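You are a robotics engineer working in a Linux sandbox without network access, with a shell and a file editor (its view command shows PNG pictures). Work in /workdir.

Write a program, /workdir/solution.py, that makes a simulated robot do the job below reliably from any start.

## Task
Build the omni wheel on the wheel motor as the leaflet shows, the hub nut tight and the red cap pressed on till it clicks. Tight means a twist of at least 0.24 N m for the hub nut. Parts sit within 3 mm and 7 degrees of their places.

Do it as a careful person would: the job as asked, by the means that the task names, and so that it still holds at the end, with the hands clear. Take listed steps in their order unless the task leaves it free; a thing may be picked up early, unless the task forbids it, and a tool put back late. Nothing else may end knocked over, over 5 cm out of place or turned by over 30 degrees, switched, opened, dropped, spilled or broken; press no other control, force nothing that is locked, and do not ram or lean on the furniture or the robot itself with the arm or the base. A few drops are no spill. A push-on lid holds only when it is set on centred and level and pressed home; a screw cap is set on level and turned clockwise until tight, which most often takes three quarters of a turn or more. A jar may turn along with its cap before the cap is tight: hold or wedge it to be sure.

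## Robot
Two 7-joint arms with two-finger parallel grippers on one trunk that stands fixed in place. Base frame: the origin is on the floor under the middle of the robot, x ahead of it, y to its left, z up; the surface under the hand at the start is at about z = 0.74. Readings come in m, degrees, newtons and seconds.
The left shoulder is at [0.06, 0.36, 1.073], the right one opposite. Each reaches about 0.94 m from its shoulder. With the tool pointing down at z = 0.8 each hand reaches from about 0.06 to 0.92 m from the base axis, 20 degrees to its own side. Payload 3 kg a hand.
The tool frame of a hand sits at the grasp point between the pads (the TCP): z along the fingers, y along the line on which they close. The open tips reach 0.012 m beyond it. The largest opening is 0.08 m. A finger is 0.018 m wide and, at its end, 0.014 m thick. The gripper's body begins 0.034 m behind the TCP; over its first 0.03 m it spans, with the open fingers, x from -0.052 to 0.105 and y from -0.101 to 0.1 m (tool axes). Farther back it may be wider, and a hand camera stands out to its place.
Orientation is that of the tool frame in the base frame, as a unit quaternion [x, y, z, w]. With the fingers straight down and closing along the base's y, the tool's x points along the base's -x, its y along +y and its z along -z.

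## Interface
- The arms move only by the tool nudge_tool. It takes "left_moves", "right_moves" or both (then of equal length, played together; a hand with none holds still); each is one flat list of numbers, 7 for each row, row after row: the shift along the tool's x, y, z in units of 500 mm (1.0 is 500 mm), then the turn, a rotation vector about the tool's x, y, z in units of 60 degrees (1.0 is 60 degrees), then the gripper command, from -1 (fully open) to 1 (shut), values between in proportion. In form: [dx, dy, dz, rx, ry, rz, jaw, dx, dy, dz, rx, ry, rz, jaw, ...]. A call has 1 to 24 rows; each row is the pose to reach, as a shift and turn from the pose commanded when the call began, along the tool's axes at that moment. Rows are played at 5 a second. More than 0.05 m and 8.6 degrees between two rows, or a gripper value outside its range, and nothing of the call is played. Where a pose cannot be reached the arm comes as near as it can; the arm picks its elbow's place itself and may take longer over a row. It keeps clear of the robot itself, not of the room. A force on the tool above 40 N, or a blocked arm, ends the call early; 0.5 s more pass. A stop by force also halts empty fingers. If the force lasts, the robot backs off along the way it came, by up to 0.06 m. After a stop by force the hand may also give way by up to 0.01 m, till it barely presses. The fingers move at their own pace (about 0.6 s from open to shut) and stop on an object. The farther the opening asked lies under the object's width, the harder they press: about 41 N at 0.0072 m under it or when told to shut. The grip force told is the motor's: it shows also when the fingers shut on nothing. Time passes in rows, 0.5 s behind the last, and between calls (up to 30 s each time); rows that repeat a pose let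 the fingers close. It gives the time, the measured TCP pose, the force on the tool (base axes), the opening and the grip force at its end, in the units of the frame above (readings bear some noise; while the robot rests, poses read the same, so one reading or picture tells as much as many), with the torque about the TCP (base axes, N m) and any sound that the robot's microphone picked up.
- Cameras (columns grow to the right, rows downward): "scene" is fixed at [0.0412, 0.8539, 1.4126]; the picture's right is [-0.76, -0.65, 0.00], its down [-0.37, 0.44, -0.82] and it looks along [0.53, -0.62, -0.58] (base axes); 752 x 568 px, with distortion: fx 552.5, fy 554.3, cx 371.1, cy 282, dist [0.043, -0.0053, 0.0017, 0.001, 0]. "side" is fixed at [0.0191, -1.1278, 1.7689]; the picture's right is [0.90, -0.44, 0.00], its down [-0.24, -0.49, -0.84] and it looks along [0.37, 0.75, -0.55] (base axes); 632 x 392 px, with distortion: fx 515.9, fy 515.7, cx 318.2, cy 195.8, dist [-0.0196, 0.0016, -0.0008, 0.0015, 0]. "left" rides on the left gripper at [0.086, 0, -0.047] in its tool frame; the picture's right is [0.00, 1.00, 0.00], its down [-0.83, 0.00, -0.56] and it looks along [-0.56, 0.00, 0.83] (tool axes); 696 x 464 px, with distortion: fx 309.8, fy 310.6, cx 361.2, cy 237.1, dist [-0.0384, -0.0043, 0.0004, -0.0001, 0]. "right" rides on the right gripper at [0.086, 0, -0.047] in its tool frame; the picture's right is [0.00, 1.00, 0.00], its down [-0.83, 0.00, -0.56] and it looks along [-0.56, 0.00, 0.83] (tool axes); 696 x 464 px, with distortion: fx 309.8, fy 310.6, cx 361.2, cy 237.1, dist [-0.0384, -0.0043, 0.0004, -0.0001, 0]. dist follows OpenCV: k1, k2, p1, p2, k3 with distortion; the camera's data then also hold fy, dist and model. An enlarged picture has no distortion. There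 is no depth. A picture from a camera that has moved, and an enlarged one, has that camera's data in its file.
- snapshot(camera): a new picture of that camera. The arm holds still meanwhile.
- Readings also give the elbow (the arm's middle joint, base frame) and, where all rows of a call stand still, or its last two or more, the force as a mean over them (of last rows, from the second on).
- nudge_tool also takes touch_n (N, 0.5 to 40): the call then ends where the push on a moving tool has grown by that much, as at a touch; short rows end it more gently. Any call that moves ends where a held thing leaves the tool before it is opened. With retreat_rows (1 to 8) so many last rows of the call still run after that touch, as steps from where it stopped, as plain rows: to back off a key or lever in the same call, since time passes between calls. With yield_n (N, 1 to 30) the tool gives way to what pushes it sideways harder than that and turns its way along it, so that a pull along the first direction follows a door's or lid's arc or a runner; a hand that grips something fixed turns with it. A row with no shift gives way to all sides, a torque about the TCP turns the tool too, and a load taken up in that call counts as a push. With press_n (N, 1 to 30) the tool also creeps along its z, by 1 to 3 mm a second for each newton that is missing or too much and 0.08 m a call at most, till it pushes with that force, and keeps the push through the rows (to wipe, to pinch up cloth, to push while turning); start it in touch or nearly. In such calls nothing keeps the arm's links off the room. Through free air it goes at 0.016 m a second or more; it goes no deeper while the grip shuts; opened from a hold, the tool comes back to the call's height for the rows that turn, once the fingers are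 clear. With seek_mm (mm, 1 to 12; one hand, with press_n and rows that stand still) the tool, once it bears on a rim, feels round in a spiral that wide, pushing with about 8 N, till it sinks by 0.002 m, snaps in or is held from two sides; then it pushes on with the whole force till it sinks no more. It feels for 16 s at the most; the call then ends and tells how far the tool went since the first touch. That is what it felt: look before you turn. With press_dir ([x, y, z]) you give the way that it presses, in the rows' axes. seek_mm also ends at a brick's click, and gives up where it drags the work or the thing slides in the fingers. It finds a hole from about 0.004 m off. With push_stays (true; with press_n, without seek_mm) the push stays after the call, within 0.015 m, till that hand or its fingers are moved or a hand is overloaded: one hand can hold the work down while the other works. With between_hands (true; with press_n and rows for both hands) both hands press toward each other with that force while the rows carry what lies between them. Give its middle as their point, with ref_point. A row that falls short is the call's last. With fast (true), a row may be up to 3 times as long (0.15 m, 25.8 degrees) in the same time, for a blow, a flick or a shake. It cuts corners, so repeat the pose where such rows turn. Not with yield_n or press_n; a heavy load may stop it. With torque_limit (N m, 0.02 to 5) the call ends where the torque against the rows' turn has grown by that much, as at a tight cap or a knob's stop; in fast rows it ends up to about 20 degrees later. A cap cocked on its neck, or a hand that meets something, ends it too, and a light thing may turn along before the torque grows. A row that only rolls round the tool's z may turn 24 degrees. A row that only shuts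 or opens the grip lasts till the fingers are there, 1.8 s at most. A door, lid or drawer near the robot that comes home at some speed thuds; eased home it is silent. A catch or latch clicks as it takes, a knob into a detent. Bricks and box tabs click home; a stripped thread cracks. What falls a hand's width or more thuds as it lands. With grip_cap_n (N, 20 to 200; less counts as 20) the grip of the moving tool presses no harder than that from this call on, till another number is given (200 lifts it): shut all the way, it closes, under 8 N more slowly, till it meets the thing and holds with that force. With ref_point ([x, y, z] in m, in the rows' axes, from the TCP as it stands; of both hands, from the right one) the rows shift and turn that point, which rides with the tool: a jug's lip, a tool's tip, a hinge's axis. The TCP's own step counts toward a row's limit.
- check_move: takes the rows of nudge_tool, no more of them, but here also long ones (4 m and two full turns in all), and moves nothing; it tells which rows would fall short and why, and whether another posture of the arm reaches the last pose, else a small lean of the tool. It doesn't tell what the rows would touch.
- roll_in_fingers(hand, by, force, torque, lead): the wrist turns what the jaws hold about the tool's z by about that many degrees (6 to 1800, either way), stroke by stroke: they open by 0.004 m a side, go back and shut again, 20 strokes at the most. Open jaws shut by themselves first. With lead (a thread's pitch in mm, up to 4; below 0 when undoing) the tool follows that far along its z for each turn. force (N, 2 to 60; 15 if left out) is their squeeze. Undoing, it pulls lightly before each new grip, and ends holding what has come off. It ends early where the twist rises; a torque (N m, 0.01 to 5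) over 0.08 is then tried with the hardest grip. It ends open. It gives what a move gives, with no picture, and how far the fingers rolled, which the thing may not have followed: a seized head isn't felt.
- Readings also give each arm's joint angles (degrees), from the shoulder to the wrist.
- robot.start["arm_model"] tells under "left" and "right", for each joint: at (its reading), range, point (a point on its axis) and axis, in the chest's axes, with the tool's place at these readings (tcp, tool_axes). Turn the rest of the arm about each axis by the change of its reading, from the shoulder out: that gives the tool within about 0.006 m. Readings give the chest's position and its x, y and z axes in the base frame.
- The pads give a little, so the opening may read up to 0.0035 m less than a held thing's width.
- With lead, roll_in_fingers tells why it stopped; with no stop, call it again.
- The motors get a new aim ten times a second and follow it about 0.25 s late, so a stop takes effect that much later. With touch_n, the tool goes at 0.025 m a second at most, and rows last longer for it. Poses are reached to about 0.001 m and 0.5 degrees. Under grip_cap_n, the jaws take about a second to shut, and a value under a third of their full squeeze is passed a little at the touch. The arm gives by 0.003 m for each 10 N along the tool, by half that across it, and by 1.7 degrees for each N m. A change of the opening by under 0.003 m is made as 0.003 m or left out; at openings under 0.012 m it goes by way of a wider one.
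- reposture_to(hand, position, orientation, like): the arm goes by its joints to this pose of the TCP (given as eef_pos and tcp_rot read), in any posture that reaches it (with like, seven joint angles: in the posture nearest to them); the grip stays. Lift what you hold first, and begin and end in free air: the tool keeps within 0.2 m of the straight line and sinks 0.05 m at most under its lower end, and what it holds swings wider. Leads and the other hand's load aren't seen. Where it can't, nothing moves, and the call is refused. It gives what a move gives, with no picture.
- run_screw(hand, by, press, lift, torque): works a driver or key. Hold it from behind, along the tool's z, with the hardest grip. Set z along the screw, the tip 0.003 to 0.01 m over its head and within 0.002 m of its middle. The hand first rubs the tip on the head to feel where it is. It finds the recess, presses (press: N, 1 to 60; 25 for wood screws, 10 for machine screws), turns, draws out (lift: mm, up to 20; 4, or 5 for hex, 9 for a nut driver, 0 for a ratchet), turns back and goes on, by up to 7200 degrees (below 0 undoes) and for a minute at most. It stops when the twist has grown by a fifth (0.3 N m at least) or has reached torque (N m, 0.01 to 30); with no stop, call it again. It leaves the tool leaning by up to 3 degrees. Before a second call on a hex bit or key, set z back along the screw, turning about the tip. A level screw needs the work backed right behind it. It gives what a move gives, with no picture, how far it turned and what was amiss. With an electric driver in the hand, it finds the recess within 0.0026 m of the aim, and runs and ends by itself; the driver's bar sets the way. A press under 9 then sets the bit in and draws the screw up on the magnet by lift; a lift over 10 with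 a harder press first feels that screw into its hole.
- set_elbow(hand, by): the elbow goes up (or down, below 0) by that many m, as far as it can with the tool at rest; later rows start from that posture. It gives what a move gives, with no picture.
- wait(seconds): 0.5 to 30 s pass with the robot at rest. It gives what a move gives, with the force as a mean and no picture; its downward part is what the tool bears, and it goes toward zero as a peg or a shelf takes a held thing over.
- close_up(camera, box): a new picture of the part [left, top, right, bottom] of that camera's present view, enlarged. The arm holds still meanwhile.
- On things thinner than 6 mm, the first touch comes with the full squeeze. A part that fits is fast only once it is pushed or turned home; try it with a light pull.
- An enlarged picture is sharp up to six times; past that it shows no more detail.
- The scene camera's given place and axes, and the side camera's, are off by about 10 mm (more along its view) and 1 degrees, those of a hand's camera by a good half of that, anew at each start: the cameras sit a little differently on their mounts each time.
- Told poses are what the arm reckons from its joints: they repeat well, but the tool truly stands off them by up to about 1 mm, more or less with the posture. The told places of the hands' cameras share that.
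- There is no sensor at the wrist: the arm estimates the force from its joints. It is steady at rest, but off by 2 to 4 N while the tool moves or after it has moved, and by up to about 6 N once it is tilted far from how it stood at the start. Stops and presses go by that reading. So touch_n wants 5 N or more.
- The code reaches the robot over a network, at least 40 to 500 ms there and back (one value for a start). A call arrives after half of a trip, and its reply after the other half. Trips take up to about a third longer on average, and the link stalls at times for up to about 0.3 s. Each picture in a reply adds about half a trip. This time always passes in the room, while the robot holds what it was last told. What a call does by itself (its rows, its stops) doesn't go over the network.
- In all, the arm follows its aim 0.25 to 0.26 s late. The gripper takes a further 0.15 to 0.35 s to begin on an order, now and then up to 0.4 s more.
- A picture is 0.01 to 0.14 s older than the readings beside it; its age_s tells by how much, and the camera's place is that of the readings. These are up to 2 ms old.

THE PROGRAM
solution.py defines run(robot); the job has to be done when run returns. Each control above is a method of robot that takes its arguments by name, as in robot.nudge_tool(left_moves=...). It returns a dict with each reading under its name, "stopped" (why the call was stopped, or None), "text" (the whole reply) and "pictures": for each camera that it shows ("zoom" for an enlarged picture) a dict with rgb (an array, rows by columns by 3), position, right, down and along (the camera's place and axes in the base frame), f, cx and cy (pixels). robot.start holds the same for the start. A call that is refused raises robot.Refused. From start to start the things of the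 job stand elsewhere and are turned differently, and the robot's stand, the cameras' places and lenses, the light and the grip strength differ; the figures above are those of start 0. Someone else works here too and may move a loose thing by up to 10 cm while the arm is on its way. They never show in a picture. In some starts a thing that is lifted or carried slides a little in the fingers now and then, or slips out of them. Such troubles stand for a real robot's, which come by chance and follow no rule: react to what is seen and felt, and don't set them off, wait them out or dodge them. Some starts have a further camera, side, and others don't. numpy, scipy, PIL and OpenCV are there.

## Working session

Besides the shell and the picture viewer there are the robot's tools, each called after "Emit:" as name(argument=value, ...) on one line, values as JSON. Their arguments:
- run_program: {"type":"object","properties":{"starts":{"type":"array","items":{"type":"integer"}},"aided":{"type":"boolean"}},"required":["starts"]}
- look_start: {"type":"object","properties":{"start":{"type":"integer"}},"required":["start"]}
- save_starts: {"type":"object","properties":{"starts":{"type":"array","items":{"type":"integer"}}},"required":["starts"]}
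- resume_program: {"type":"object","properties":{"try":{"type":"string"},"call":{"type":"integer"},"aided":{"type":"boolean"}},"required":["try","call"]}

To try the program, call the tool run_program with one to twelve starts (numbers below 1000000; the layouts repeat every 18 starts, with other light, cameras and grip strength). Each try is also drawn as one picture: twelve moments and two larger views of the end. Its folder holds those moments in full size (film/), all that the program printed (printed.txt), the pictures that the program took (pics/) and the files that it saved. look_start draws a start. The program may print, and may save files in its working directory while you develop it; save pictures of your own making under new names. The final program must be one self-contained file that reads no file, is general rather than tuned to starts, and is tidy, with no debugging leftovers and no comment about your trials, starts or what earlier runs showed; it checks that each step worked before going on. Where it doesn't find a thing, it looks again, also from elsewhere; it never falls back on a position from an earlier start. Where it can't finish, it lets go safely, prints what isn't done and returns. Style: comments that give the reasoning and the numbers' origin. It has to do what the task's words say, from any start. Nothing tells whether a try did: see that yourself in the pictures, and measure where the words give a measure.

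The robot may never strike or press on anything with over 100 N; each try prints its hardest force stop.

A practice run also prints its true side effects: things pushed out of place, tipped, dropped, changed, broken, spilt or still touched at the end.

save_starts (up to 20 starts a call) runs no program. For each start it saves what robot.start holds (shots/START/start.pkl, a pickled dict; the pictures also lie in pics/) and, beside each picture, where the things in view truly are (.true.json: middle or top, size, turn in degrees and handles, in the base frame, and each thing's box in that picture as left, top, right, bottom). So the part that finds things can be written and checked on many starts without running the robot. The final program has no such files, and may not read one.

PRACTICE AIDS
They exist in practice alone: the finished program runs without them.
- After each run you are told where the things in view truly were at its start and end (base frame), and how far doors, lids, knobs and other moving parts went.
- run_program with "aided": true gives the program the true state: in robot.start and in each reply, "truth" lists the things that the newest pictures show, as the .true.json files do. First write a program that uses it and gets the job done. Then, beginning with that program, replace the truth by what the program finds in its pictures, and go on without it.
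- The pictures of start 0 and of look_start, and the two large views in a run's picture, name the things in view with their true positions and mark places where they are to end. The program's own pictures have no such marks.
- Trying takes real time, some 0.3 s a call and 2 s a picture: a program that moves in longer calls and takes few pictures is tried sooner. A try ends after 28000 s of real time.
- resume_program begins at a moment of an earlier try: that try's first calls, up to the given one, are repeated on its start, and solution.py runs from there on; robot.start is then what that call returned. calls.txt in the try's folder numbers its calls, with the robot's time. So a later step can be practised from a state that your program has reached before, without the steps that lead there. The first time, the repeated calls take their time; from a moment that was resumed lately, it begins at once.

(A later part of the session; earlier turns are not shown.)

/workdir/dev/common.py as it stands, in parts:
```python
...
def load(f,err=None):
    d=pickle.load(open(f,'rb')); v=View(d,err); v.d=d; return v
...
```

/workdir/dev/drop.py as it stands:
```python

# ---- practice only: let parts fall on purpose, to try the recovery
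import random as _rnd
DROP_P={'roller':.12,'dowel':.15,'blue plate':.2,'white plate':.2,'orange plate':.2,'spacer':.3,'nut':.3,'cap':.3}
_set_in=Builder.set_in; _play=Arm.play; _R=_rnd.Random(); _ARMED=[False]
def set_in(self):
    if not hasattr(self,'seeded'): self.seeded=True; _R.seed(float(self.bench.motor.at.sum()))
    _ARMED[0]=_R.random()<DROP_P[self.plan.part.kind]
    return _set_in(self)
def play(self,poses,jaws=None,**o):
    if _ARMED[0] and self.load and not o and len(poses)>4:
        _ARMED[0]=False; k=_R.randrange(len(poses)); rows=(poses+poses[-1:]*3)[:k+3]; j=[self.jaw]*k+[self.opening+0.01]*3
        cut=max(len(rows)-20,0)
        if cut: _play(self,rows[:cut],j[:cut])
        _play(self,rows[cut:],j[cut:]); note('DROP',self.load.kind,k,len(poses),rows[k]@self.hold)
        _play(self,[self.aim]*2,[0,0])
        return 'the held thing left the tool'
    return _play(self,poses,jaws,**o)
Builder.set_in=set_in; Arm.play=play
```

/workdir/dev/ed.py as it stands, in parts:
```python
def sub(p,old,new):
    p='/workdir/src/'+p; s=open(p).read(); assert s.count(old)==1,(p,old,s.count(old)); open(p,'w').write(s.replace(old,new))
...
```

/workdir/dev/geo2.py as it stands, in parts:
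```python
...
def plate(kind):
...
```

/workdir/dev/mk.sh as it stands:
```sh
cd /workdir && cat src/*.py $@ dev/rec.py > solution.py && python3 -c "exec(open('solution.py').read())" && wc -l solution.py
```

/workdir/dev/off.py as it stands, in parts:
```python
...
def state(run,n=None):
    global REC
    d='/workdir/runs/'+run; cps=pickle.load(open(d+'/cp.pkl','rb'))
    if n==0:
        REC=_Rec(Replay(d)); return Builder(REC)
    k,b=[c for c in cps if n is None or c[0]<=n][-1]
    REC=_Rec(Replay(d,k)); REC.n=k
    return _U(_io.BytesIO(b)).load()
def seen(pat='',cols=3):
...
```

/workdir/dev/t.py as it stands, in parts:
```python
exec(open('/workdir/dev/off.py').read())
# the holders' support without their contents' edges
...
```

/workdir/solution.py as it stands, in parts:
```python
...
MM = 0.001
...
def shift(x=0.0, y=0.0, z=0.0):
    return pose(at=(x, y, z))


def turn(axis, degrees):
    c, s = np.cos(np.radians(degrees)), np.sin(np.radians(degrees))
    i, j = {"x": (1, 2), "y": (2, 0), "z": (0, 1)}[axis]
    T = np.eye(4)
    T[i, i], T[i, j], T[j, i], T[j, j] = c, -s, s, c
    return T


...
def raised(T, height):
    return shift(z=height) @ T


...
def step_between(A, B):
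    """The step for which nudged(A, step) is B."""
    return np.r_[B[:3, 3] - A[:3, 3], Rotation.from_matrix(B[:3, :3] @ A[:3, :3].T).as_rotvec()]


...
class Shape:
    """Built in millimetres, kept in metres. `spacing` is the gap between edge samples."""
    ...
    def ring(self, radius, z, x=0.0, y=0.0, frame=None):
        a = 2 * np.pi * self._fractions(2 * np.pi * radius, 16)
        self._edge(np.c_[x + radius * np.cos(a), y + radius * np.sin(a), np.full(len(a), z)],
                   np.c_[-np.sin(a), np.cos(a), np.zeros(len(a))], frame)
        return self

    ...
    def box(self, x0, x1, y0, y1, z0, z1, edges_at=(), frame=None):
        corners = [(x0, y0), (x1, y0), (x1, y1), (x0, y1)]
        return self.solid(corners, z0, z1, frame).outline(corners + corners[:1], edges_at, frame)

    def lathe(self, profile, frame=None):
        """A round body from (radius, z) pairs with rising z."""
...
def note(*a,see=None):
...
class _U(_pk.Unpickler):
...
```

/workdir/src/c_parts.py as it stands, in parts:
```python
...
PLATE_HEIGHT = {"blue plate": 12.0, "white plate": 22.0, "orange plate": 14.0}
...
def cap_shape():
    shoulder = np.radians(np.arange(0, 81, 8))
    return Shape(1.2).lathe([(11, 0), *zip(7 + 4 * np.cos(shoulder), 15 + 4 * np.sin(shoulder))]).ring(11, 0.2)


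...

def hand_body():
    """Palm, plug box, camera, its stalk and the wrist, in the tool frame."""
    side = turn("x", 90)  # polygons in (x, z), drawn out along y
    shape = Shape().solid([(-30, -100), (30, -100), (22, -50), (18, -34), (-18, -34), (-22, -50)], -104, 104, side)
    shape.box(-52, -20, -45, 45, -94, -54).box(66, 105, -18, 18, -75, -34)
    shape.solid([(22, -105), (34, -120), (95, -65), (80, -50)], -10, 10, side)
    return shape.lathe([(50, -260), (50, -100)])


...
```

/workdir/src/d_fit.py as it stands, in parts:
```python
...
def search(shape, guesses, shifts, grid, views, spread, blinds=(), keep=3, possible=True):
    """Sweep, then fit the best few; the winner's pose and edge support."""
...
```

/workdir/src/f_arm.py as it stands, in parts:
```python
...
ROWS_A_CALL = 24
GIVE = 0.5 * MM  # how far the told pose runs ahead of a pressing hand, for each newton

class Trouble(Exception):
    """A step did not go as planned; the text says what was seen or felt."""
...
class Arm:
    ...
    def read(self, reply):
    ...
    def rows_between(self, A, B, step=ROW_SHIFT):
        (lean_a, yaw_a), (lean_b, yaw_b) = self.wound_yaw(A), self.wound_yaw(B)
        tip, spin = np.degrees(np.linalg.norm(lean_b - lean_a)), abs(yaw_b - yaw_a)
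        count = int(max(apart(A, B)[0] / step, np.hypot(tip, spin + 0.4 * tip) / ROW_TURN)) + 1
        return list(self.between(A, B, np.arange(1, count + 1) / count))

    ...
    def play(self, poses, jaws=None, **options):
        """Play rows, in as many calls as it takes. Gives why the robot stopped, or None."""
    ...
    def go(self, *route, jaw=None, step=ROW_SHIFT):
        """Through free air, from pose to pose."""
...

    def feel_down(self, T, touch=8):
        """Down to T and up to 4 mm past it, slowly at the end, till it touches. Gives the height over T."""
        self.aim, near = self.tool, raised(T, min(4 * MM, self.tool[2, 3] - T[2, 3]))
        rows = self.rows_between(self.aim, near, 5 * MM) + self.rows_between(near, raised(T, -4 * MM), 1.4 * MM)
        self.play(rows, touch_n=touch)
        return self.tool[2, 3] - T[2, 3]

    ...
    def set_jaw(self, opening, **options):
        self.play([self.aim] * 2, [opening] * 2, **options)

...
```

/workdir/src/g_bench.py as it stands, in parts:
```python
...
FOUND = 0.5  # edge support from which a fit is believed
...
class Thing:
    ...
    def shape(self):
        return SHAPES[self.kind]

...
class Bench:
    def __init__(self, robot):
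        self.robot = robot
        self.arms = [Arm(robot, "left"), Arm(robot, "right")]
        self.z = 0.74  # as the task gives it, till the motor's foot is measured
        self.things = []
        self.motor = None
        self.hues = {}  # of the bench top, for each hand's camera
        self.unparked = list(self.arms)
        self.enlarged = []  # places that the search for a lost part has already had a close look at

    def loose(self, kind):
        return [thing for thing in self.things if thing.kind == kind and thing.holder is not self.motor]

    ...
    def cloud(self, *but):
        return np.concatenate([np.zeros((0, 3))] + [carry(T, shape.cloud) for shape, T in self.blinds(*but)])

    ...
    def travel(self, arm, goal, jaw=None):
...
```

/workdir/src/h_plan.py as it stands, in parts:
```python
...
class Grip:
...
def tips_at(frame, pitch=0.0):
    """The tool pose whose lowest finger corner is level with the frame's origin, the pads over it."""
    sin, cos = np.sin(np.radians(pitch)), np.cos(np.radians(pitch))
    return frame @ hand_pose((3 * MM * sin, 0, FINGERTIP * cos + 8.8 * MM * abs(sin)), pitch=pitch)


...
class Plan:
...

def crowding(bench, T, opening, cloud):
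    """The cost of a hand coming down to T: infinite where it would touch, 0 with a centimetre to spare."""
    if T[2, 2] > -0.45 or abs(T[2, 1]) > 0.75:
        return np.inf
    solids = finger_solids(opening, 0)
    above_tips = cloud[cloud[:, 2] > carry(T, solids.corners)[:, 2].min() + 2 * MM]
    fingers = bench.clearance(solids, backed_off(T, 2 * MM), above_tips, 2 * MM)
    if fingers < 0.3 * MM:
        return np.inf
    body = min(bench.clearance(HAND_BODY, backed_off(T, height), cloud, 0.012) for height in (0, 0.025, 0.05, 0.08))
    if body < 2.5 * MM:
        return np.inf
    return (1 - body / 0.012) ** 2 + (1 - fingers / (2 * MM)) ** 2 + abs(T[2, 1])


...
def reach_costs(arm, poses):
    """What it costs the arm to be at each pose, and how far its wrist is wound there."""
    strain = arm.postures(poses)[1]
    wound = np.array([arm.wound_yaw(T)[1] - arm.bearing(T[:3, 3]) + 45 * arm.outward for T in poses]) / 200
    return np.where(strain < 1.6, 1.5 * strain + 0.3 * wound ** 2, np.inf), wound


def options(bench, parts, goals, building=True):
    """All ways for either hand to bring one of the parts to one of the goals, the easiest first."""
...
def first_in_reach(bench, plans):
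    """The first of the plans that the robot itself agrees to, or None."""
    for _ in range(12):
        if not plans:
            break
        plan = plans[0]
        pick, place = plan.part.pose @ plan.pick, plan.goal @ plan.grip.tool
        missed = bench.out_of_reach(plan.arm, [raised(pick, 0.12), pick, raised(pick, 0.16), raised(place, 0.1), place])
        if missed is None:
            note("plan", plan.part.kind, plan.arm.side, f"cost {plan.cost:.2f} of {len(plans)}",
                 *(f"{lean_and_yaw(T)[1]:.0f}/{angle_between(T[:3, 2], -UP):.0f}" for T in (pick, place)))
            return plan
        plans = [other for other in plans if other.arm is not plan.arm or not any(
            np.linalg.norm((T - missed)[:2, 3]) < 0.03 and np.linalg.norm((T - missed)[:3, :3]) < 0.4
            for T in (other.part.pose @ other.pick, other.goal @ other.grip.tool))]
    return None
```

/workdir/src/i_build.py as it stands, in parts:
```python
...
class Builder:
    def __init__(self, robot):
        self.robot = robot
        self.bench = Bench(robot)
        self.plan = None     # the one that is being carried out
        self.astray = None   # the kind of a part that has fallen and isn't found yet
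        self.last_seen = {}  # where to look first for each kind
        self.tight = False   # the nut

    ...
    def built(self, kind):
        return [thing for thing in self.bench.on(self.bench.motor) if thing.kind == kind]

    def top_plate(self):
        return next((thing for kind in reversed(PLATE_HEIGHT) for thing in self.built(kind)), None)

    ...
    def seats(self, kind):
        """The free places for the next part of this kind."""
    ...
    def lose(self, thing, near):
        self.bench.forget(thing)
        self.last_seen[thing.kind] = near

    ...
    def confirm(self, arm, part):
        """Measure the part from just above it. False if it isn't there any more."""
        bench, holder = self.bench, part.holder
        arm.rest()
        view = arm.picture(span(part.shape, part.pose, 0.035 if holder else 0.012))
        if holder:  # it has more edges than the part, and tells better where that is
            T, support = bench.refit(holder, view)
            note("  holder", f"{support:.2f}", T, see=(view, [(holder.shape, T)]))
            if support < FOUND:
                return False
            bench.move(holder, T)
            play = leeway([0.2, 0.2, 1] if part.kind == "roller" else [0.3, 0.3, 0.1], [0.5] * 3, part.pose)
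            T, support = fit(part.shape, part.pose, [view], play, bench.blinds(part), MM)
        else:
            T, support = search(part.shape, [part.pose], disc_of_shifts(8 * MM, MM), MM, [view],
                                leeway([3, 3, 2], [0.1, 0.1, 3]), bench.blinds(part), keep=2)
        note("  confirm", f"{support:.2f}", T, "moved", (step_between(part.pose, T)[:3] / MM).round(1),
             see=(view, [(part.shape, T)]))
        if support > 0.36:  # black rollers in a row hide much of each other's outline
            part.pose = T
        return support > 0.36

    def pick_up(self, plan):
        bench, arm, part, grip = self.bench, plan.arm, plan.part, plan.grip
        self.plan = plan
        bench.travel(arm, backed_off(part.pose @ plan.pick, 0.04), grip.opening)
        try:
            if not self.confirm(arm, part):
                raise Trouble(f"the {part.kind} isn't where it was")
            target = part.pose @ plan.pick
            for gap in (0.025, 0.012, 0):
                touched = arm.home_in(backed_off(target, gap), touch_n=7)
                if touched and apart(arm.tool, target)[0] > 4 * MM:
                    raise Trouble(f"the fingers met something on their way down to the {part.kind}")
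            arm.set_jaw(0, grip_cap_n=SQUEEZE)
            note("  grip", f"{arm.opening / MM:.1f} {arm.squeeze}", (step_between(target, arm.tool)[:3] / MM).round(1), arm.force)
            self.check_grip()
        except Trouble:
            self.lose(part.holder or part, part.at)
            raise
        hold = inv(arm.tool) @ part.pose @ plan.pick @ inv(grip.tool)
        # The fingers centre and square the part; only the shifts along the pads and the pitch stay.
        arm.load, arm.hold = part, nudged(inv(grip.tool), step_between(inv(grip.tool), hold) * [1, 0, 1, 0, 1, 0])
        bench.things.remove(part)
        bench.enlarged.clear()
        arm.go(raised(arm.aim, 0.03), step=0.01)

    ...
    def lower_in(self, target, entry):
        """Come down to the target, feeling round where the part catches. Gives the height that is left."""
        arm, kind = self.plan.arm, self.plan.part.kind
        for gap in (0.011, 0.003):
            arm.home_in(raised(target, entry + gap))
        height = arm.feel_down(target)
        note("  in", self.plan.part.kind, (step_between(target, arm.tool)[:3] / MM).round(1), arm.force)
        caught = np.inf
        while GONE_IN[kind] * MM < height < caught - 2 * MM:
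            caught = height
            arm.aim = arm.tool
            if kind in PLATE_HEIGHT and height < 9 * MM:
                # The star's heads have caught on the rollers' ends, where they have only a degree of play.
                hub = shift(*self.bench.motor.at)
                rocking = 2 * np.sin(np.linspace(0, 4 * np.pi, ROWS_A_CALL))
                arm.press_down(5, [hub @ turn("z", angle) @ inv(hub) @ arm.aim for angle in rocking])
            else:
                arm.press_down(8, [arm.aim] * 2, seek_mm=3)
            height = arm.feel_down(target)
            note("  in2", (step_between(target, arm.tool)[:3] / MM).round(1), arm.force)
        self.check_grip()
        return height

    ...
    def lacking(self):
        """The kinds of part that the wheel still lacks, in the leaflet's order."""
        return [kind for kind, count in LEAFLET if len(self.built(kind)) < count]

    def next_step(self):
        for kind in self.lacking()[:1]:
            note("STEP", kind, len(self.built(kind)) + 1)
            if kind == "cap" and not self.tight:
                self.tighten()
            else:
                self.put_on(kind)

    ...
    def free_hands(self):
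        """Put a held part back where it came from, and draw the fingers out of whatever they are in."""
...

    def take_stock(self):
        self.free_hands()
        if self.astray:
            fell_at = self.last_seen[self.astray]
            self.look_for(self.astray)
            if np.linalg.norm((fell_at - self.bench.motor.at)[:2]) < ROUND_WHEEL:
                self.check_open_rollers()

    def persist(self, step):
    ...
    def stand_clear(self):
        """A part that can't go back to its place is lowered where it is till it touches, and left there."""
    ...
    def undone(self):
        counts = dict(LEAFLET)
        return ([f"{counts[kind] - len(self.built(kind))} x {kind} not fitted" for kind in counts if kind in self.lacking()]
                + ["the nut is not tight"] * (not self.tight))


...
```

View /workdir/dev/s.png

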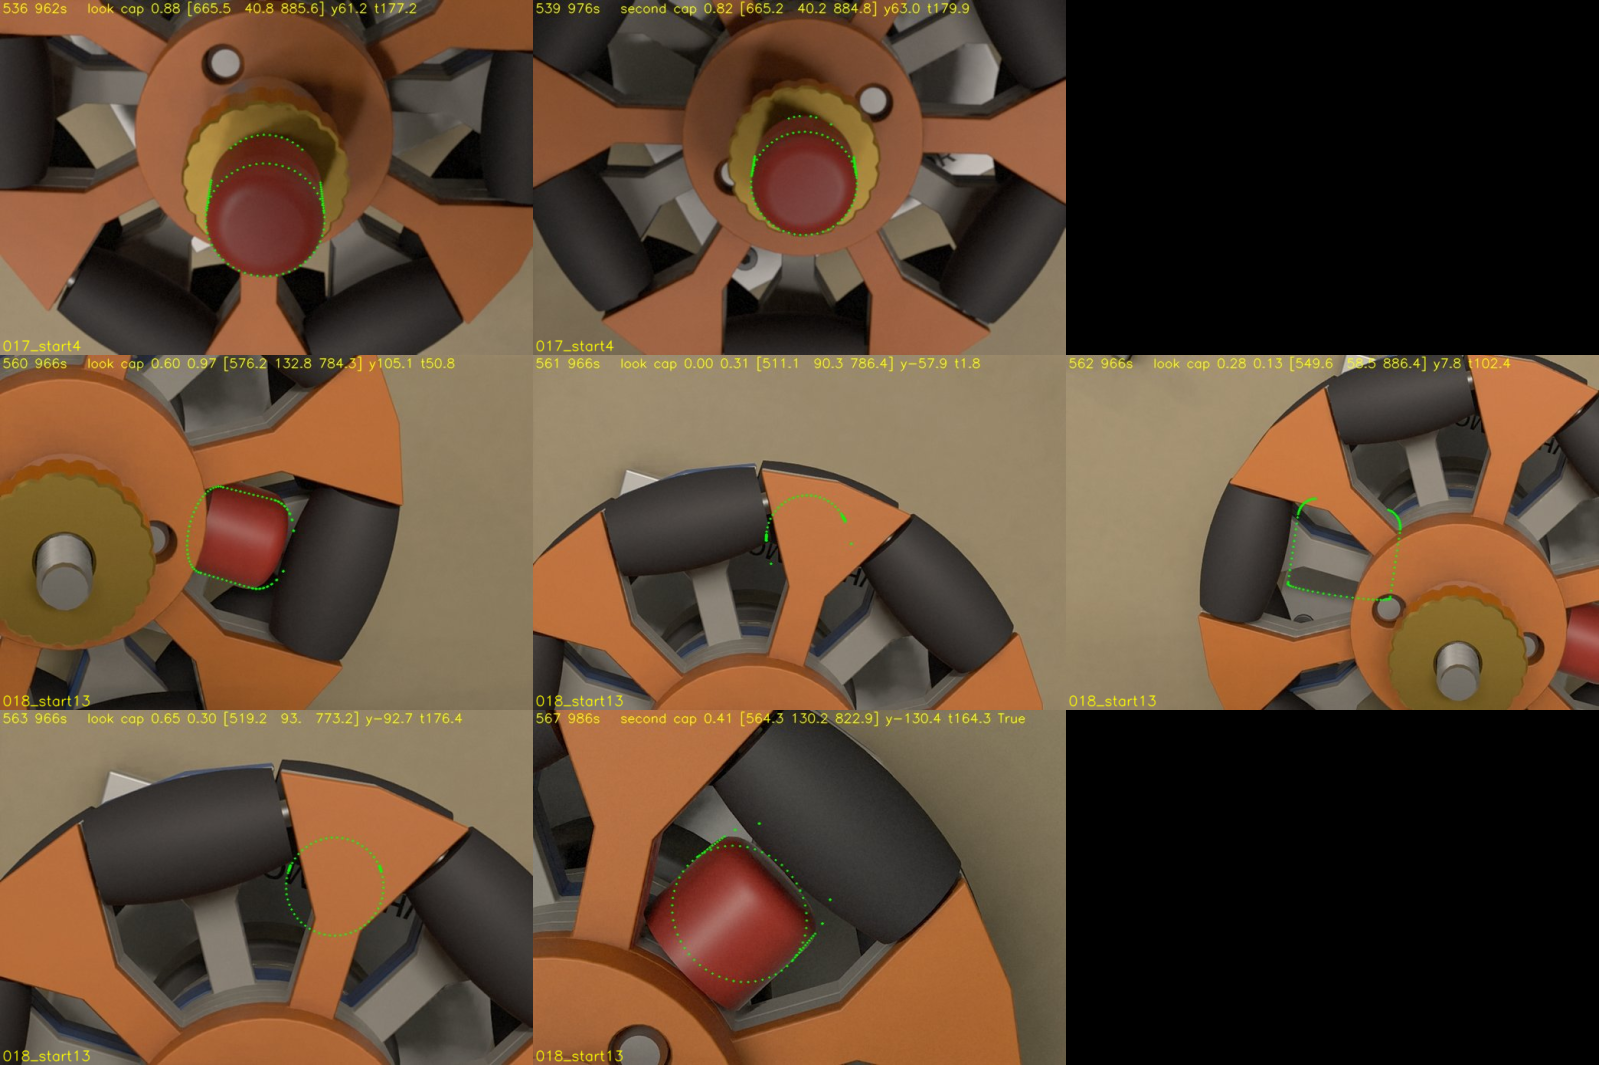

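```bash
cd /workdir && python3 - <<'E'
import glob,re,pickle,numpy as np
rows=[]
for d in sorted(glob.glob('runs/0[12]*')):
    try: N=open(d+'/notes.txt').read().split('\n'); L=pickle.load(open(d+'/log.pkl','rb'))
    except Exception: continue
    seq=[];c=None;sup=[]
    for l in N:
        if m:=re.search(r'wheel blue plate ([\d.]+) \[(.*?)\] y\S+ t(\S+)',l): c=np.array(m[2].split(),float)/1e3; sup.append(float(m[1]))
        if 'STEP white' in l: break
        if (m:=re.search(r'^(\d+) .* in roller \[(.*?)\]',l)) and c is not None:
            n,kw,r=L[int(m[1])]; side='left' if 'left_moves' in kw else 'right'; p=np.array(r[side+'_eef_pos'])-c
            seq.append('%4.0f:%4.1f'%(np.degrees(np.arctan2(p[1],p[0])),float(m[2].split()[2])))
    if len(seq)>=2: rows.append((min(float(s.split(':')[1]) for s in seq),d[5:],' '.join(seq),min(sup)))
print(len(rows))
for r in sorted(rows)[:16]: print(*r[1:])
E
```

```text
30
016_start6  119:-1.9   60:-1.5  179:-2.6   -1:-2.5  -61:-1.5 -121:-1.9   90:-0.2  149:-1.4  -90:-4.3  -29:-3.1 -150:-3.2   30: 0.1 0.85
017_start5 -120:-2.4  -60:-3.3   -0:-1.8 -180:-2.1  120:-2.3   60:-2.4 0.8
021_start24  119:-3.1 -180: 0.4   61:-2.6  -60:-2.8 -121:-2.1   -0:-2.4 0.78
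016_start1  -59:-2.9 -120:-2.1   -0:-2.4 -179:-2.0  122:-1.7   62:-1.6  -89: 0.5  -29:-1.6 -149: 0.4   29: 0.0 0.79
018_start13 -120:-2.9  -60:-2.2    0:-1.8 -180:-2.1  120:-2.5   60:-0.9 0.87
018_start15  119:-2.9   59:-2.4  -60:-2.7 -119:-2.4    0:-2.1  180:-2.8 0.84
024_start46  119:-2.9 -121:-2.5  -61:-1.9  178:-2.3   59:-2.4   -2:-2.0 0.86
016_start5 -120:-2.8  -60:-1.9    0:-2.2 -179:-2.6  121:-2.2   61:-1.8   90:-0.1  -89:-1.0 -152: 2.7  -28: 0.3 0.8
017_start6  120:-1.4 -180:-1.7   60:-2.8  -61:-2.2 -122:-2.6   -2:-2.4 0.84
021_start27  120: 1.3   60:-2.8  179:-2.1 -120:-2.7  -60:-2.0   -1:-2.2 0.83
024_start43  121:-2.3   61:-2.2 -179:-2.4 -120:-2.8  -60:-1.7    0:-2.4 0.86
024_start47 -119:-2.7  -61:-2.8  180:-2.2    0:-2.4  120:-2.2   59:-2.0 0.85
017_start4  121:-1.7  -60:-2.7 -120:-2.1  179:-2.1   -0:-1.3   60:-2.0 0.87
021_start31 -121:-2.2  -61:-2.7   -1:-2.3  179:-2.5   61:-1.0  121:-2.0 0.85
024_start42  120:-0.3   60:-2.7 0.27
024_start45  120:-2.5   59:-2.6  179:-2.7 -120:-2.3  -59:-1.7    1:-2.1 0.83
```

```bash
cd /workdir && python3 - <<'E'
exec(open('dev/ed.py').read())
sub('f_arm.py','''    def feel_down(self, T, touch=8):
        """Down to T and up to 4 mm past it, slowly at the end, till it touches. Gives the height over T."""
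        self.aim, near = self.tool, raised(T, min(4 * MM, self.tool[2, 3] - T[2, 3]))
        rows = self.rows_between(self.aim, near, 5 * MM) + self.rows_between(near, raised(T, -4 * MM), 1.4 * MM)
        self.play(rows, touch_n=touch)
''','''    def feel_down(self, T, past=4 * MM):
        """Down to T and a little past it, slowly at the end, till it touches. Gives the height over T."""
        self.aim, near = self.tool, raised(T, min(4 * MM, self.tool[2, 3] - T[2, 3]))
        rows = self.rows_between(self.aim, near, 5 * MM) + self.rows_between(near, raised(T, -past), 1.4 * MM)
        self.play(rows, touch_n=TOUCH)
''')
sub('f_arm.py','''GIVE = 0.5''','''TOUCH = 8  # N: twice the error of the force reading of a moving arm
GIVE = 0.5''')
sub('i_build.py','''        height = arm.feel_down(target)
        note("  in", ''','''        # A roller isn't pushed past its seat: out on the rim it would lever the light plate up before any touch is felt.
        past = 0 if kind == "roller" else 4 * MM
        height = arm.feel_down(target, past)
        note("  in", ''')
sub('i_build.py','''            height = arm.feel_down(target)
            note("  in2"''','''            height = arm.feel_down(target, past)
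            note("  in2"''')
sub('i_build.py','touch_n=7)','touch_n=TOUCH)')
sub('c_parts.py','''    return Shape(1.2).lathe([(11, 0), *zip(7 + 4 * np.cos(shoulder), 15 + 4 * np.sin(shoulder))]).ring(11, 0.2)''',
'''    shape = Shape(1.2).lathe([(11, 0), *zip(7 + 4 * np.cos(shoulder), 15 + 4 * np.sin(shoulder))])
    return shape.ring(11, 0.2).ring(5.2, 0)  # the bore goes by the shaft's tip''')
sub('c_parts.py','shape.box(-52, -20, -45, 45, -94, -54)','shape.box(-52, -20, -45, 45, -94, -45)')
sub('i_build.py','''        if support < FOUND:
            raise Trouble(f"the {base.kind} doesn't look as it should")''','''        if support < FOUND:
            self.askew = self.top_plate()
            raise Trouble(f"the {base.kind} doesn't look as it should")''')
sub('i_build.py','''        self.last_seen = {}  #''','''        self.askew = None    # a plate on the motor that doesn't seem to lie level
        self.last_seen = {}  #''')
sub('i_build.py','''    def take_stock(self):
        self.free_hands()
''','''    def press_level(self, plate):
        """A knock on its rim may leave a plate jammed aslant. A push on its hub, between the dowels, cures that."""
        bench, plans = self.bench, []
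        for arm, side, pitch in product(bench.arms, (-90, 90), (18, 30)):
            tool = tips_at(turn("z", side) @ shift(21 * MM, 0, PLATE_HEIGHT[plate.kind] * MM), pitch)
            cost = reach_costs(arm, [plate.pose @ tool])[0][0] + crowding(bench, plate.pose @ tool, 0, bench.cloud(plate))
            plans += [Plan(arm, plate, Grip(tool, 0, 0), tool, plate.pose, cost)] * bool(cost < np.inf)
        plan = first_in_reach(bench, sorted(plans, key=lambda plan: plan.cost))
        if plan:
            target = plate.pose @ plan.pick
            plan.arm.set_jaw(0)
            bench.travel(plan.arm, raised(target, 0.03))
            height = plan.arm.feel_down(target)
            note("  pressed level", height)
            plan.arm.go(raised(target, 0.05), step=0.015)

    def take_stock(self):
        self.free_hands()
        if self.askew:
            plate, self.askew = self.askew, None
            self.press_level(plate)
''')
sub('i_build.py','''            height = plan.arm.feel_down(target)
            note("  pressed level", height)
''','''            plan.arm.feel_down(target)
            note("  pressed level", (step_between(target, plan.arm.tool)[:3] / MM).round(1))
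''')
sub('i_build.py','''        except Trouble:
            self.lose(part.holder or part, part.at)
''','''        except Trouble:
            bench.failed_grips.append(part.pose @ plan.pick)
            self.lose(part.holder or part, part.at)
''')
sub('g_bench.py','''        self.enlarged = []  #''','''        self.failed_grips = []  # tool poses that are better not tried again
        self.enlarged = []  #''')
sub('h_plan.py','''    return (1 - body / 0.012) ** 2 + (1 - fingers / (2 * MM)) ** 2 + abs(T[2, 1])
''','''    return ((1 - body / 0.012) ** 2 + (1 - fingers / (2 * MM)) ** 2 + abs(T[2, 1])
            + sum(much_the_same(T, failed) for failed in bench.failed_grips))
''')
sub('h_plan.py','''def crowding(''','''def much_the_same(A, B):
    """Whether two tool poses are within 3 cm on the level and about 16 degrees."""
    return np.linalg.norm((A - B)[:2, 3]) < 0.03 and np.linalg.norm((A - B)[:3, :3]) < 0.4


def crowding(''')
sub('h_plan.py','''            np.linalg.norm((T - missed)[:2, 3]) < 0.03 and np.linalg.norm((T - missed)[:3, :3]) < 0.4
            for T in (other''','''            much_the_same(T, missed) for T in (other''')
E
cat > dev/mkres.py <<'E'
# mkres.py RUN CALL [extra files] : build a solution.py that goes on from a checkpoint
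import sys,pickle,base64,zlib,os,re
k,b=[c for c in pickle.load(open('/workdir/runs/%s/cp.pkl'%sys.argv[1],'rb')) if c[0]<=int(sys.argv[2])][-1]
L=[l for l in open('/workdir/runs/%s/notes.txt'%sys.argv[1]) if l[0].isdigit() and int(l.split()[0])<=k]
stock=any('TROUBLE' in l and int(l.split()[0])==k for l in L)
open('/workdir/dev/_res.py','w').write('''
STOP_AT=globals().get('STOP_AT')
def run(robot):
    import base64,zlib
    b=_U(_io.BytesIO(zlib.decompress(base64.b64decode(%r)))).load()
    b.__dict__.setdefault('askew',None); b.bench.__dict__.setdefault('failed_grips',[])
    if 'prepare' in globals(): prepare(b)
    first=[%r]
    def step():
        if first.pop() if first else False: raise Trouble('resumed')
        b.next_step()
    try:
        while b.lacking() and b.lacking()[0]!=STOP_AT: b.persist(step)
    except GiveUp as e: note('GiveUp:',e)
    b.stand_clear(); note('DONE',b.undone())
'''%(base64.b64encode(zlib.compress(b)),stock))
os.system('sh /workdir/dev/mk.sh %s dev/_res.py'%' '.join(sys.argv[3:])); print('resume at call',k,stock)
E
sed -i 's/    return _U(_io.BytesIO(b)).load()/    b=_U(_io.BytesIO(b)).load(); b.__dict__.setdefault("askew",None); b.bench.__dict__.setdefault("failed_grips",[]); b.bench.__dict__.setdefault("enlarged",[]); return b/' dev/off.py
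cat > dev/x.py <<'E'

STOP_AT='orange plate'
def prepare(b): b.askew=b.top_plate()
E
python3 dev/mkres.py 024_start42 160 dev/x.py
cat > /tmp/cmp.py <<'E'
exec(open('/workdir/dev/off.py').read())
ECHO=False
NEW=HAND_BODY
src=open('/workdir/src/c_parts.py').read(); exec(src[src.index('def hand_body'):].replace('-94, -45','-94, -54')); OLD=HAND_BODY
for d in sorted(glob.glob('/workdir/runs/02[14]*')):
    run=d.split('/')[-1]; out=[]; last=None
    for k,_ in pickle.load(open(d+'/cp.pkl','rb'))[2:]:
        b=state(run,k)
        if not b.lacking(): continue
        kind=b.lacking()[0]; parts=[p for p in b.bench.loose(kind) if not p.holder] or b.bench.loose(kind)
        if not parts or (kind=='roller' and len(b.built(kind))%6<4): continue
        c=[]
        for HAND_BODY in (OLD,NEW):
            o=options(b.bench,parts,b.seats(kind)); c.append(o[0].cost if o else 99)
        if c[1]-c[0]>0.15: out.append('%s@%d %.1f>%.1f'%(kind,k,*c))
    print(run,out,flush=True)
E
timeout 560 python3 /tmp/cmp.py
```

```text
2243 solution.py
resume at call 160 True
021_start19 ['roller@385 1.3>1.5', 'roller@408 3.0>3.3']
021_start24 ['roller@365 1.4>1.6', 'roller@388 1.1>1.3']
021_start26 []
021_start27 ['roller@350 1.8>2.0', 'roller@373 1.6>1.8']
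021_start28 ['roller@397 1.6>1.9']
021_start29 ['roller@348 1.0>1.3', 'roller@370 1.3>1.6', 'cap@461 2.5>3.1', 'cap@481 2.0>2.7', 'cap@493 2.0>2.7', 'cap@505 2.0>2.7', 'cap@517 2.1>2.7', 'cap@529 2.0>2.7', 'cap@541 2.0>2.7', 'cap@553 2.0>2.7', 'cap@565 2.0>2.7', 'cap@577 2.0>2.7', 'cap@589 2.0>2.7', 'cap@601 2.0>2.7', 'cap@613 2.0>2.7', 'cap@625 2.0>2.7', 'cap@637 2.0>2.7', 'cap@649 2.0>2.7', 'cap@661 2.0>2.7', 'cap@673 2.0>2.7', 'cap@689 2.0>2.7', 'cap@701 2.1>2.7', 'cap@713 2.0>2.7']
021_start30 ['roller@349 1.2>1.4', 'roller@372 1.2>1.4', 'nut@442 1.7>1.9', 'cap@467 2.6>3.2', 'cap@487 2.0>2.9', 'cap@499 2.0>2.9', 'cap@511 2.0>2.9', 'cap@523 2.0>2.9', 'cap@535 2.0>2.9', 'cap@547 2.0>2.9', 'cap@559 2.0>2.9', 'cap@571 2.0>2.9', 'cap@583 2.0>2.9', 'cap@595 2.0>2.9', 'cap@607 2.0>2.9', 'cap@619 1.9>2.9', 'cap@631 2.0>2.9', 'cap@643 1.9>2.9', 'cap@655 2.0>2.9', 'cap@667 1.9>2.9', 'cap@679 2.0>2.9', 'cap@691 2.0>2.9', 'cap@703 2.0>2.9', 'cap@719 2.0>2.9']
```

Emit:
resume_program(try="024_start42", call=160)

```text
start 42: the program ran to its end; ended at 592 s after 271 calls; force stops 0; side effects: none; picture: runs/025_start42/film.png
truly, at the start (base frame, m): blue star plate middle [0.535, 0.37, 0.746], turned -90.0 degrees; white star plate middle [0.368, 0.46, 0.751], turned 178.0 degrees; orange star plate middle [0.692, 0.49, 0.747], turned -89.0 degrees; rubber roller middle [0.498, -0.004, 0.759], turned 3.0 degrees; rubber roller middle [0.499, -0.046, 0.759], turned 3.0 degrees; rubber roller middle [0.501, -0.088, 0.759], turned 3.0 degrees; rubber roller middle [0.503, -0.13, 0.759], turned 3.0 degrees; rubber roller middle [0.505, -0.172, 0.759], turned 3.0 degrees; rubber roller middle [0.507, -0.214, 0.759], turned 3.0 degrees; rubber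 roller middle [0.565, -0.001, 0.759], turned 3.0 degrees; rubber roller middle [0.567, -0.043, 0.759], turned 3.0 degrees; rubber roller middle [0.569, -0.085, 0.759], turned 3.0 degrees; rubber roller middle [0.571, -0.127, 0.759], turned 3.0 degrees; rubber roller middle [0.573, -0.169, 0.759], turned 3.0 degrees; rubber roller middle [0.575, -0.211, 0.759], turned 3.0 degrees; drive dowel middle [0.761, -0.108, 0.772], turned -114.0 degrees
truly, at the end (base frame, m): blue star plate middle [0.565, 0.189, 0.798], turned -90.0 degrees; white star plate middle [0.565, 0.19, 0.815], turned 90.0 degrees; orange star plate middle [0.692, 0.49, 0.747], turned -89.0 degrees; rubber roller middle [0.534, 0.243, 0.801], turned 30.0 degrees; rubber roller middle [0.595, 0.243, 0.801], turned -30.0 degrees; rubber roller middle [0.503, 0.189, 0.801], turned 91.0 degrees; rubber roller middle [0.627, 0.19, 0.801], turned 90.0 degrees; rubber roller middle [0.534, 0.135, 0.801], turned -29.0 degrees; rubber roller middle [0.596, 0.136, 0.801], turned 31.0 degrees; rubber roller middle [0.564, 0.251, 0.823], turned 0.0 degrees; rubber roller middle [0.511, 0.22, 0.823], turned 60.0 degrees; rubber roller middle [0.618, 0.222, 0.823], turned -59.0 degrees; rubber roller middle [0.512, 0.159, 0.823], turned 120.0 degrees; rubber roller middle [0.619, 0.16, 0.823], turned 60.0 degrees; rubber roller middle [0.565, 0.128, 0.823], turned 0.0 degrees; drive dowel middle [0.565, 0.171, 0.81], turned -105.0 degrees
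```

```bash
cd /workdir && head -12 runs/025_start42/notes.txt | cut -c1-140; python3 dev/stat.py '025*' | grep -E "^in|^seated|^wheel"; sh dev/mk.sh dev/drop.py
```

```text
0 0s === checkpoint
0 0s TROUBLE resumed
0 0s === checkpoint
6 239s    TEXT stopped in row 12 (left hand): touch
6 239s   set down roller [-0.9 -0.2 -0.1] [501.9 -86.9 759.5] y35.0 t90.1
10 243s plan blue plate left cost 0.03 of 6 0/30 0/30
14 253s    TEXT stopped in row 12 (left hand): touch
14 253s   pressed level [-0.5  0.4 -0.2]
15 254s STEP roller 3
16 254s plan roller left cost 1.55 of 160 -87/0 0/0
20 261s   holder 0.67 [ 537.3 -105.8  740.1] y3.1 t0.1
20 261s   confirm 0.76 [501.2 -86.8 759.4] y14.2 t90.2 moved [-1.1 -0.1 -0. ]
in      roller        10 min [-0.8 -0.5  0.1] max [0.4 0.7 0.8] 025/42:148
in      white plate    1 min [ 0.5 -0.   0.6] max [ 0.5 -0.   0.6] 025/42:125
seated  roller        10 min [ 0.81 -0.7  -0.5   0.1  -0.6  -0.2  -0.3 ] max [0.91 0.2  1.   1.1  0.1  0.3  0.4 ] 025/42:244
seated  white plate    1 min [ 0.87  0.    0.2   0.1  -0.1  -0.    0.  ] max [ 0.87  0.    0.2   0.1  -0.1  -0.    0.  ] 025/42:129
wheel   blue plate     5 min [0.81] max [0.91] 025/42:31
wheel   white plate    6 min [0.85] max [0.9] 025/42:214
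2244 solution.py
```

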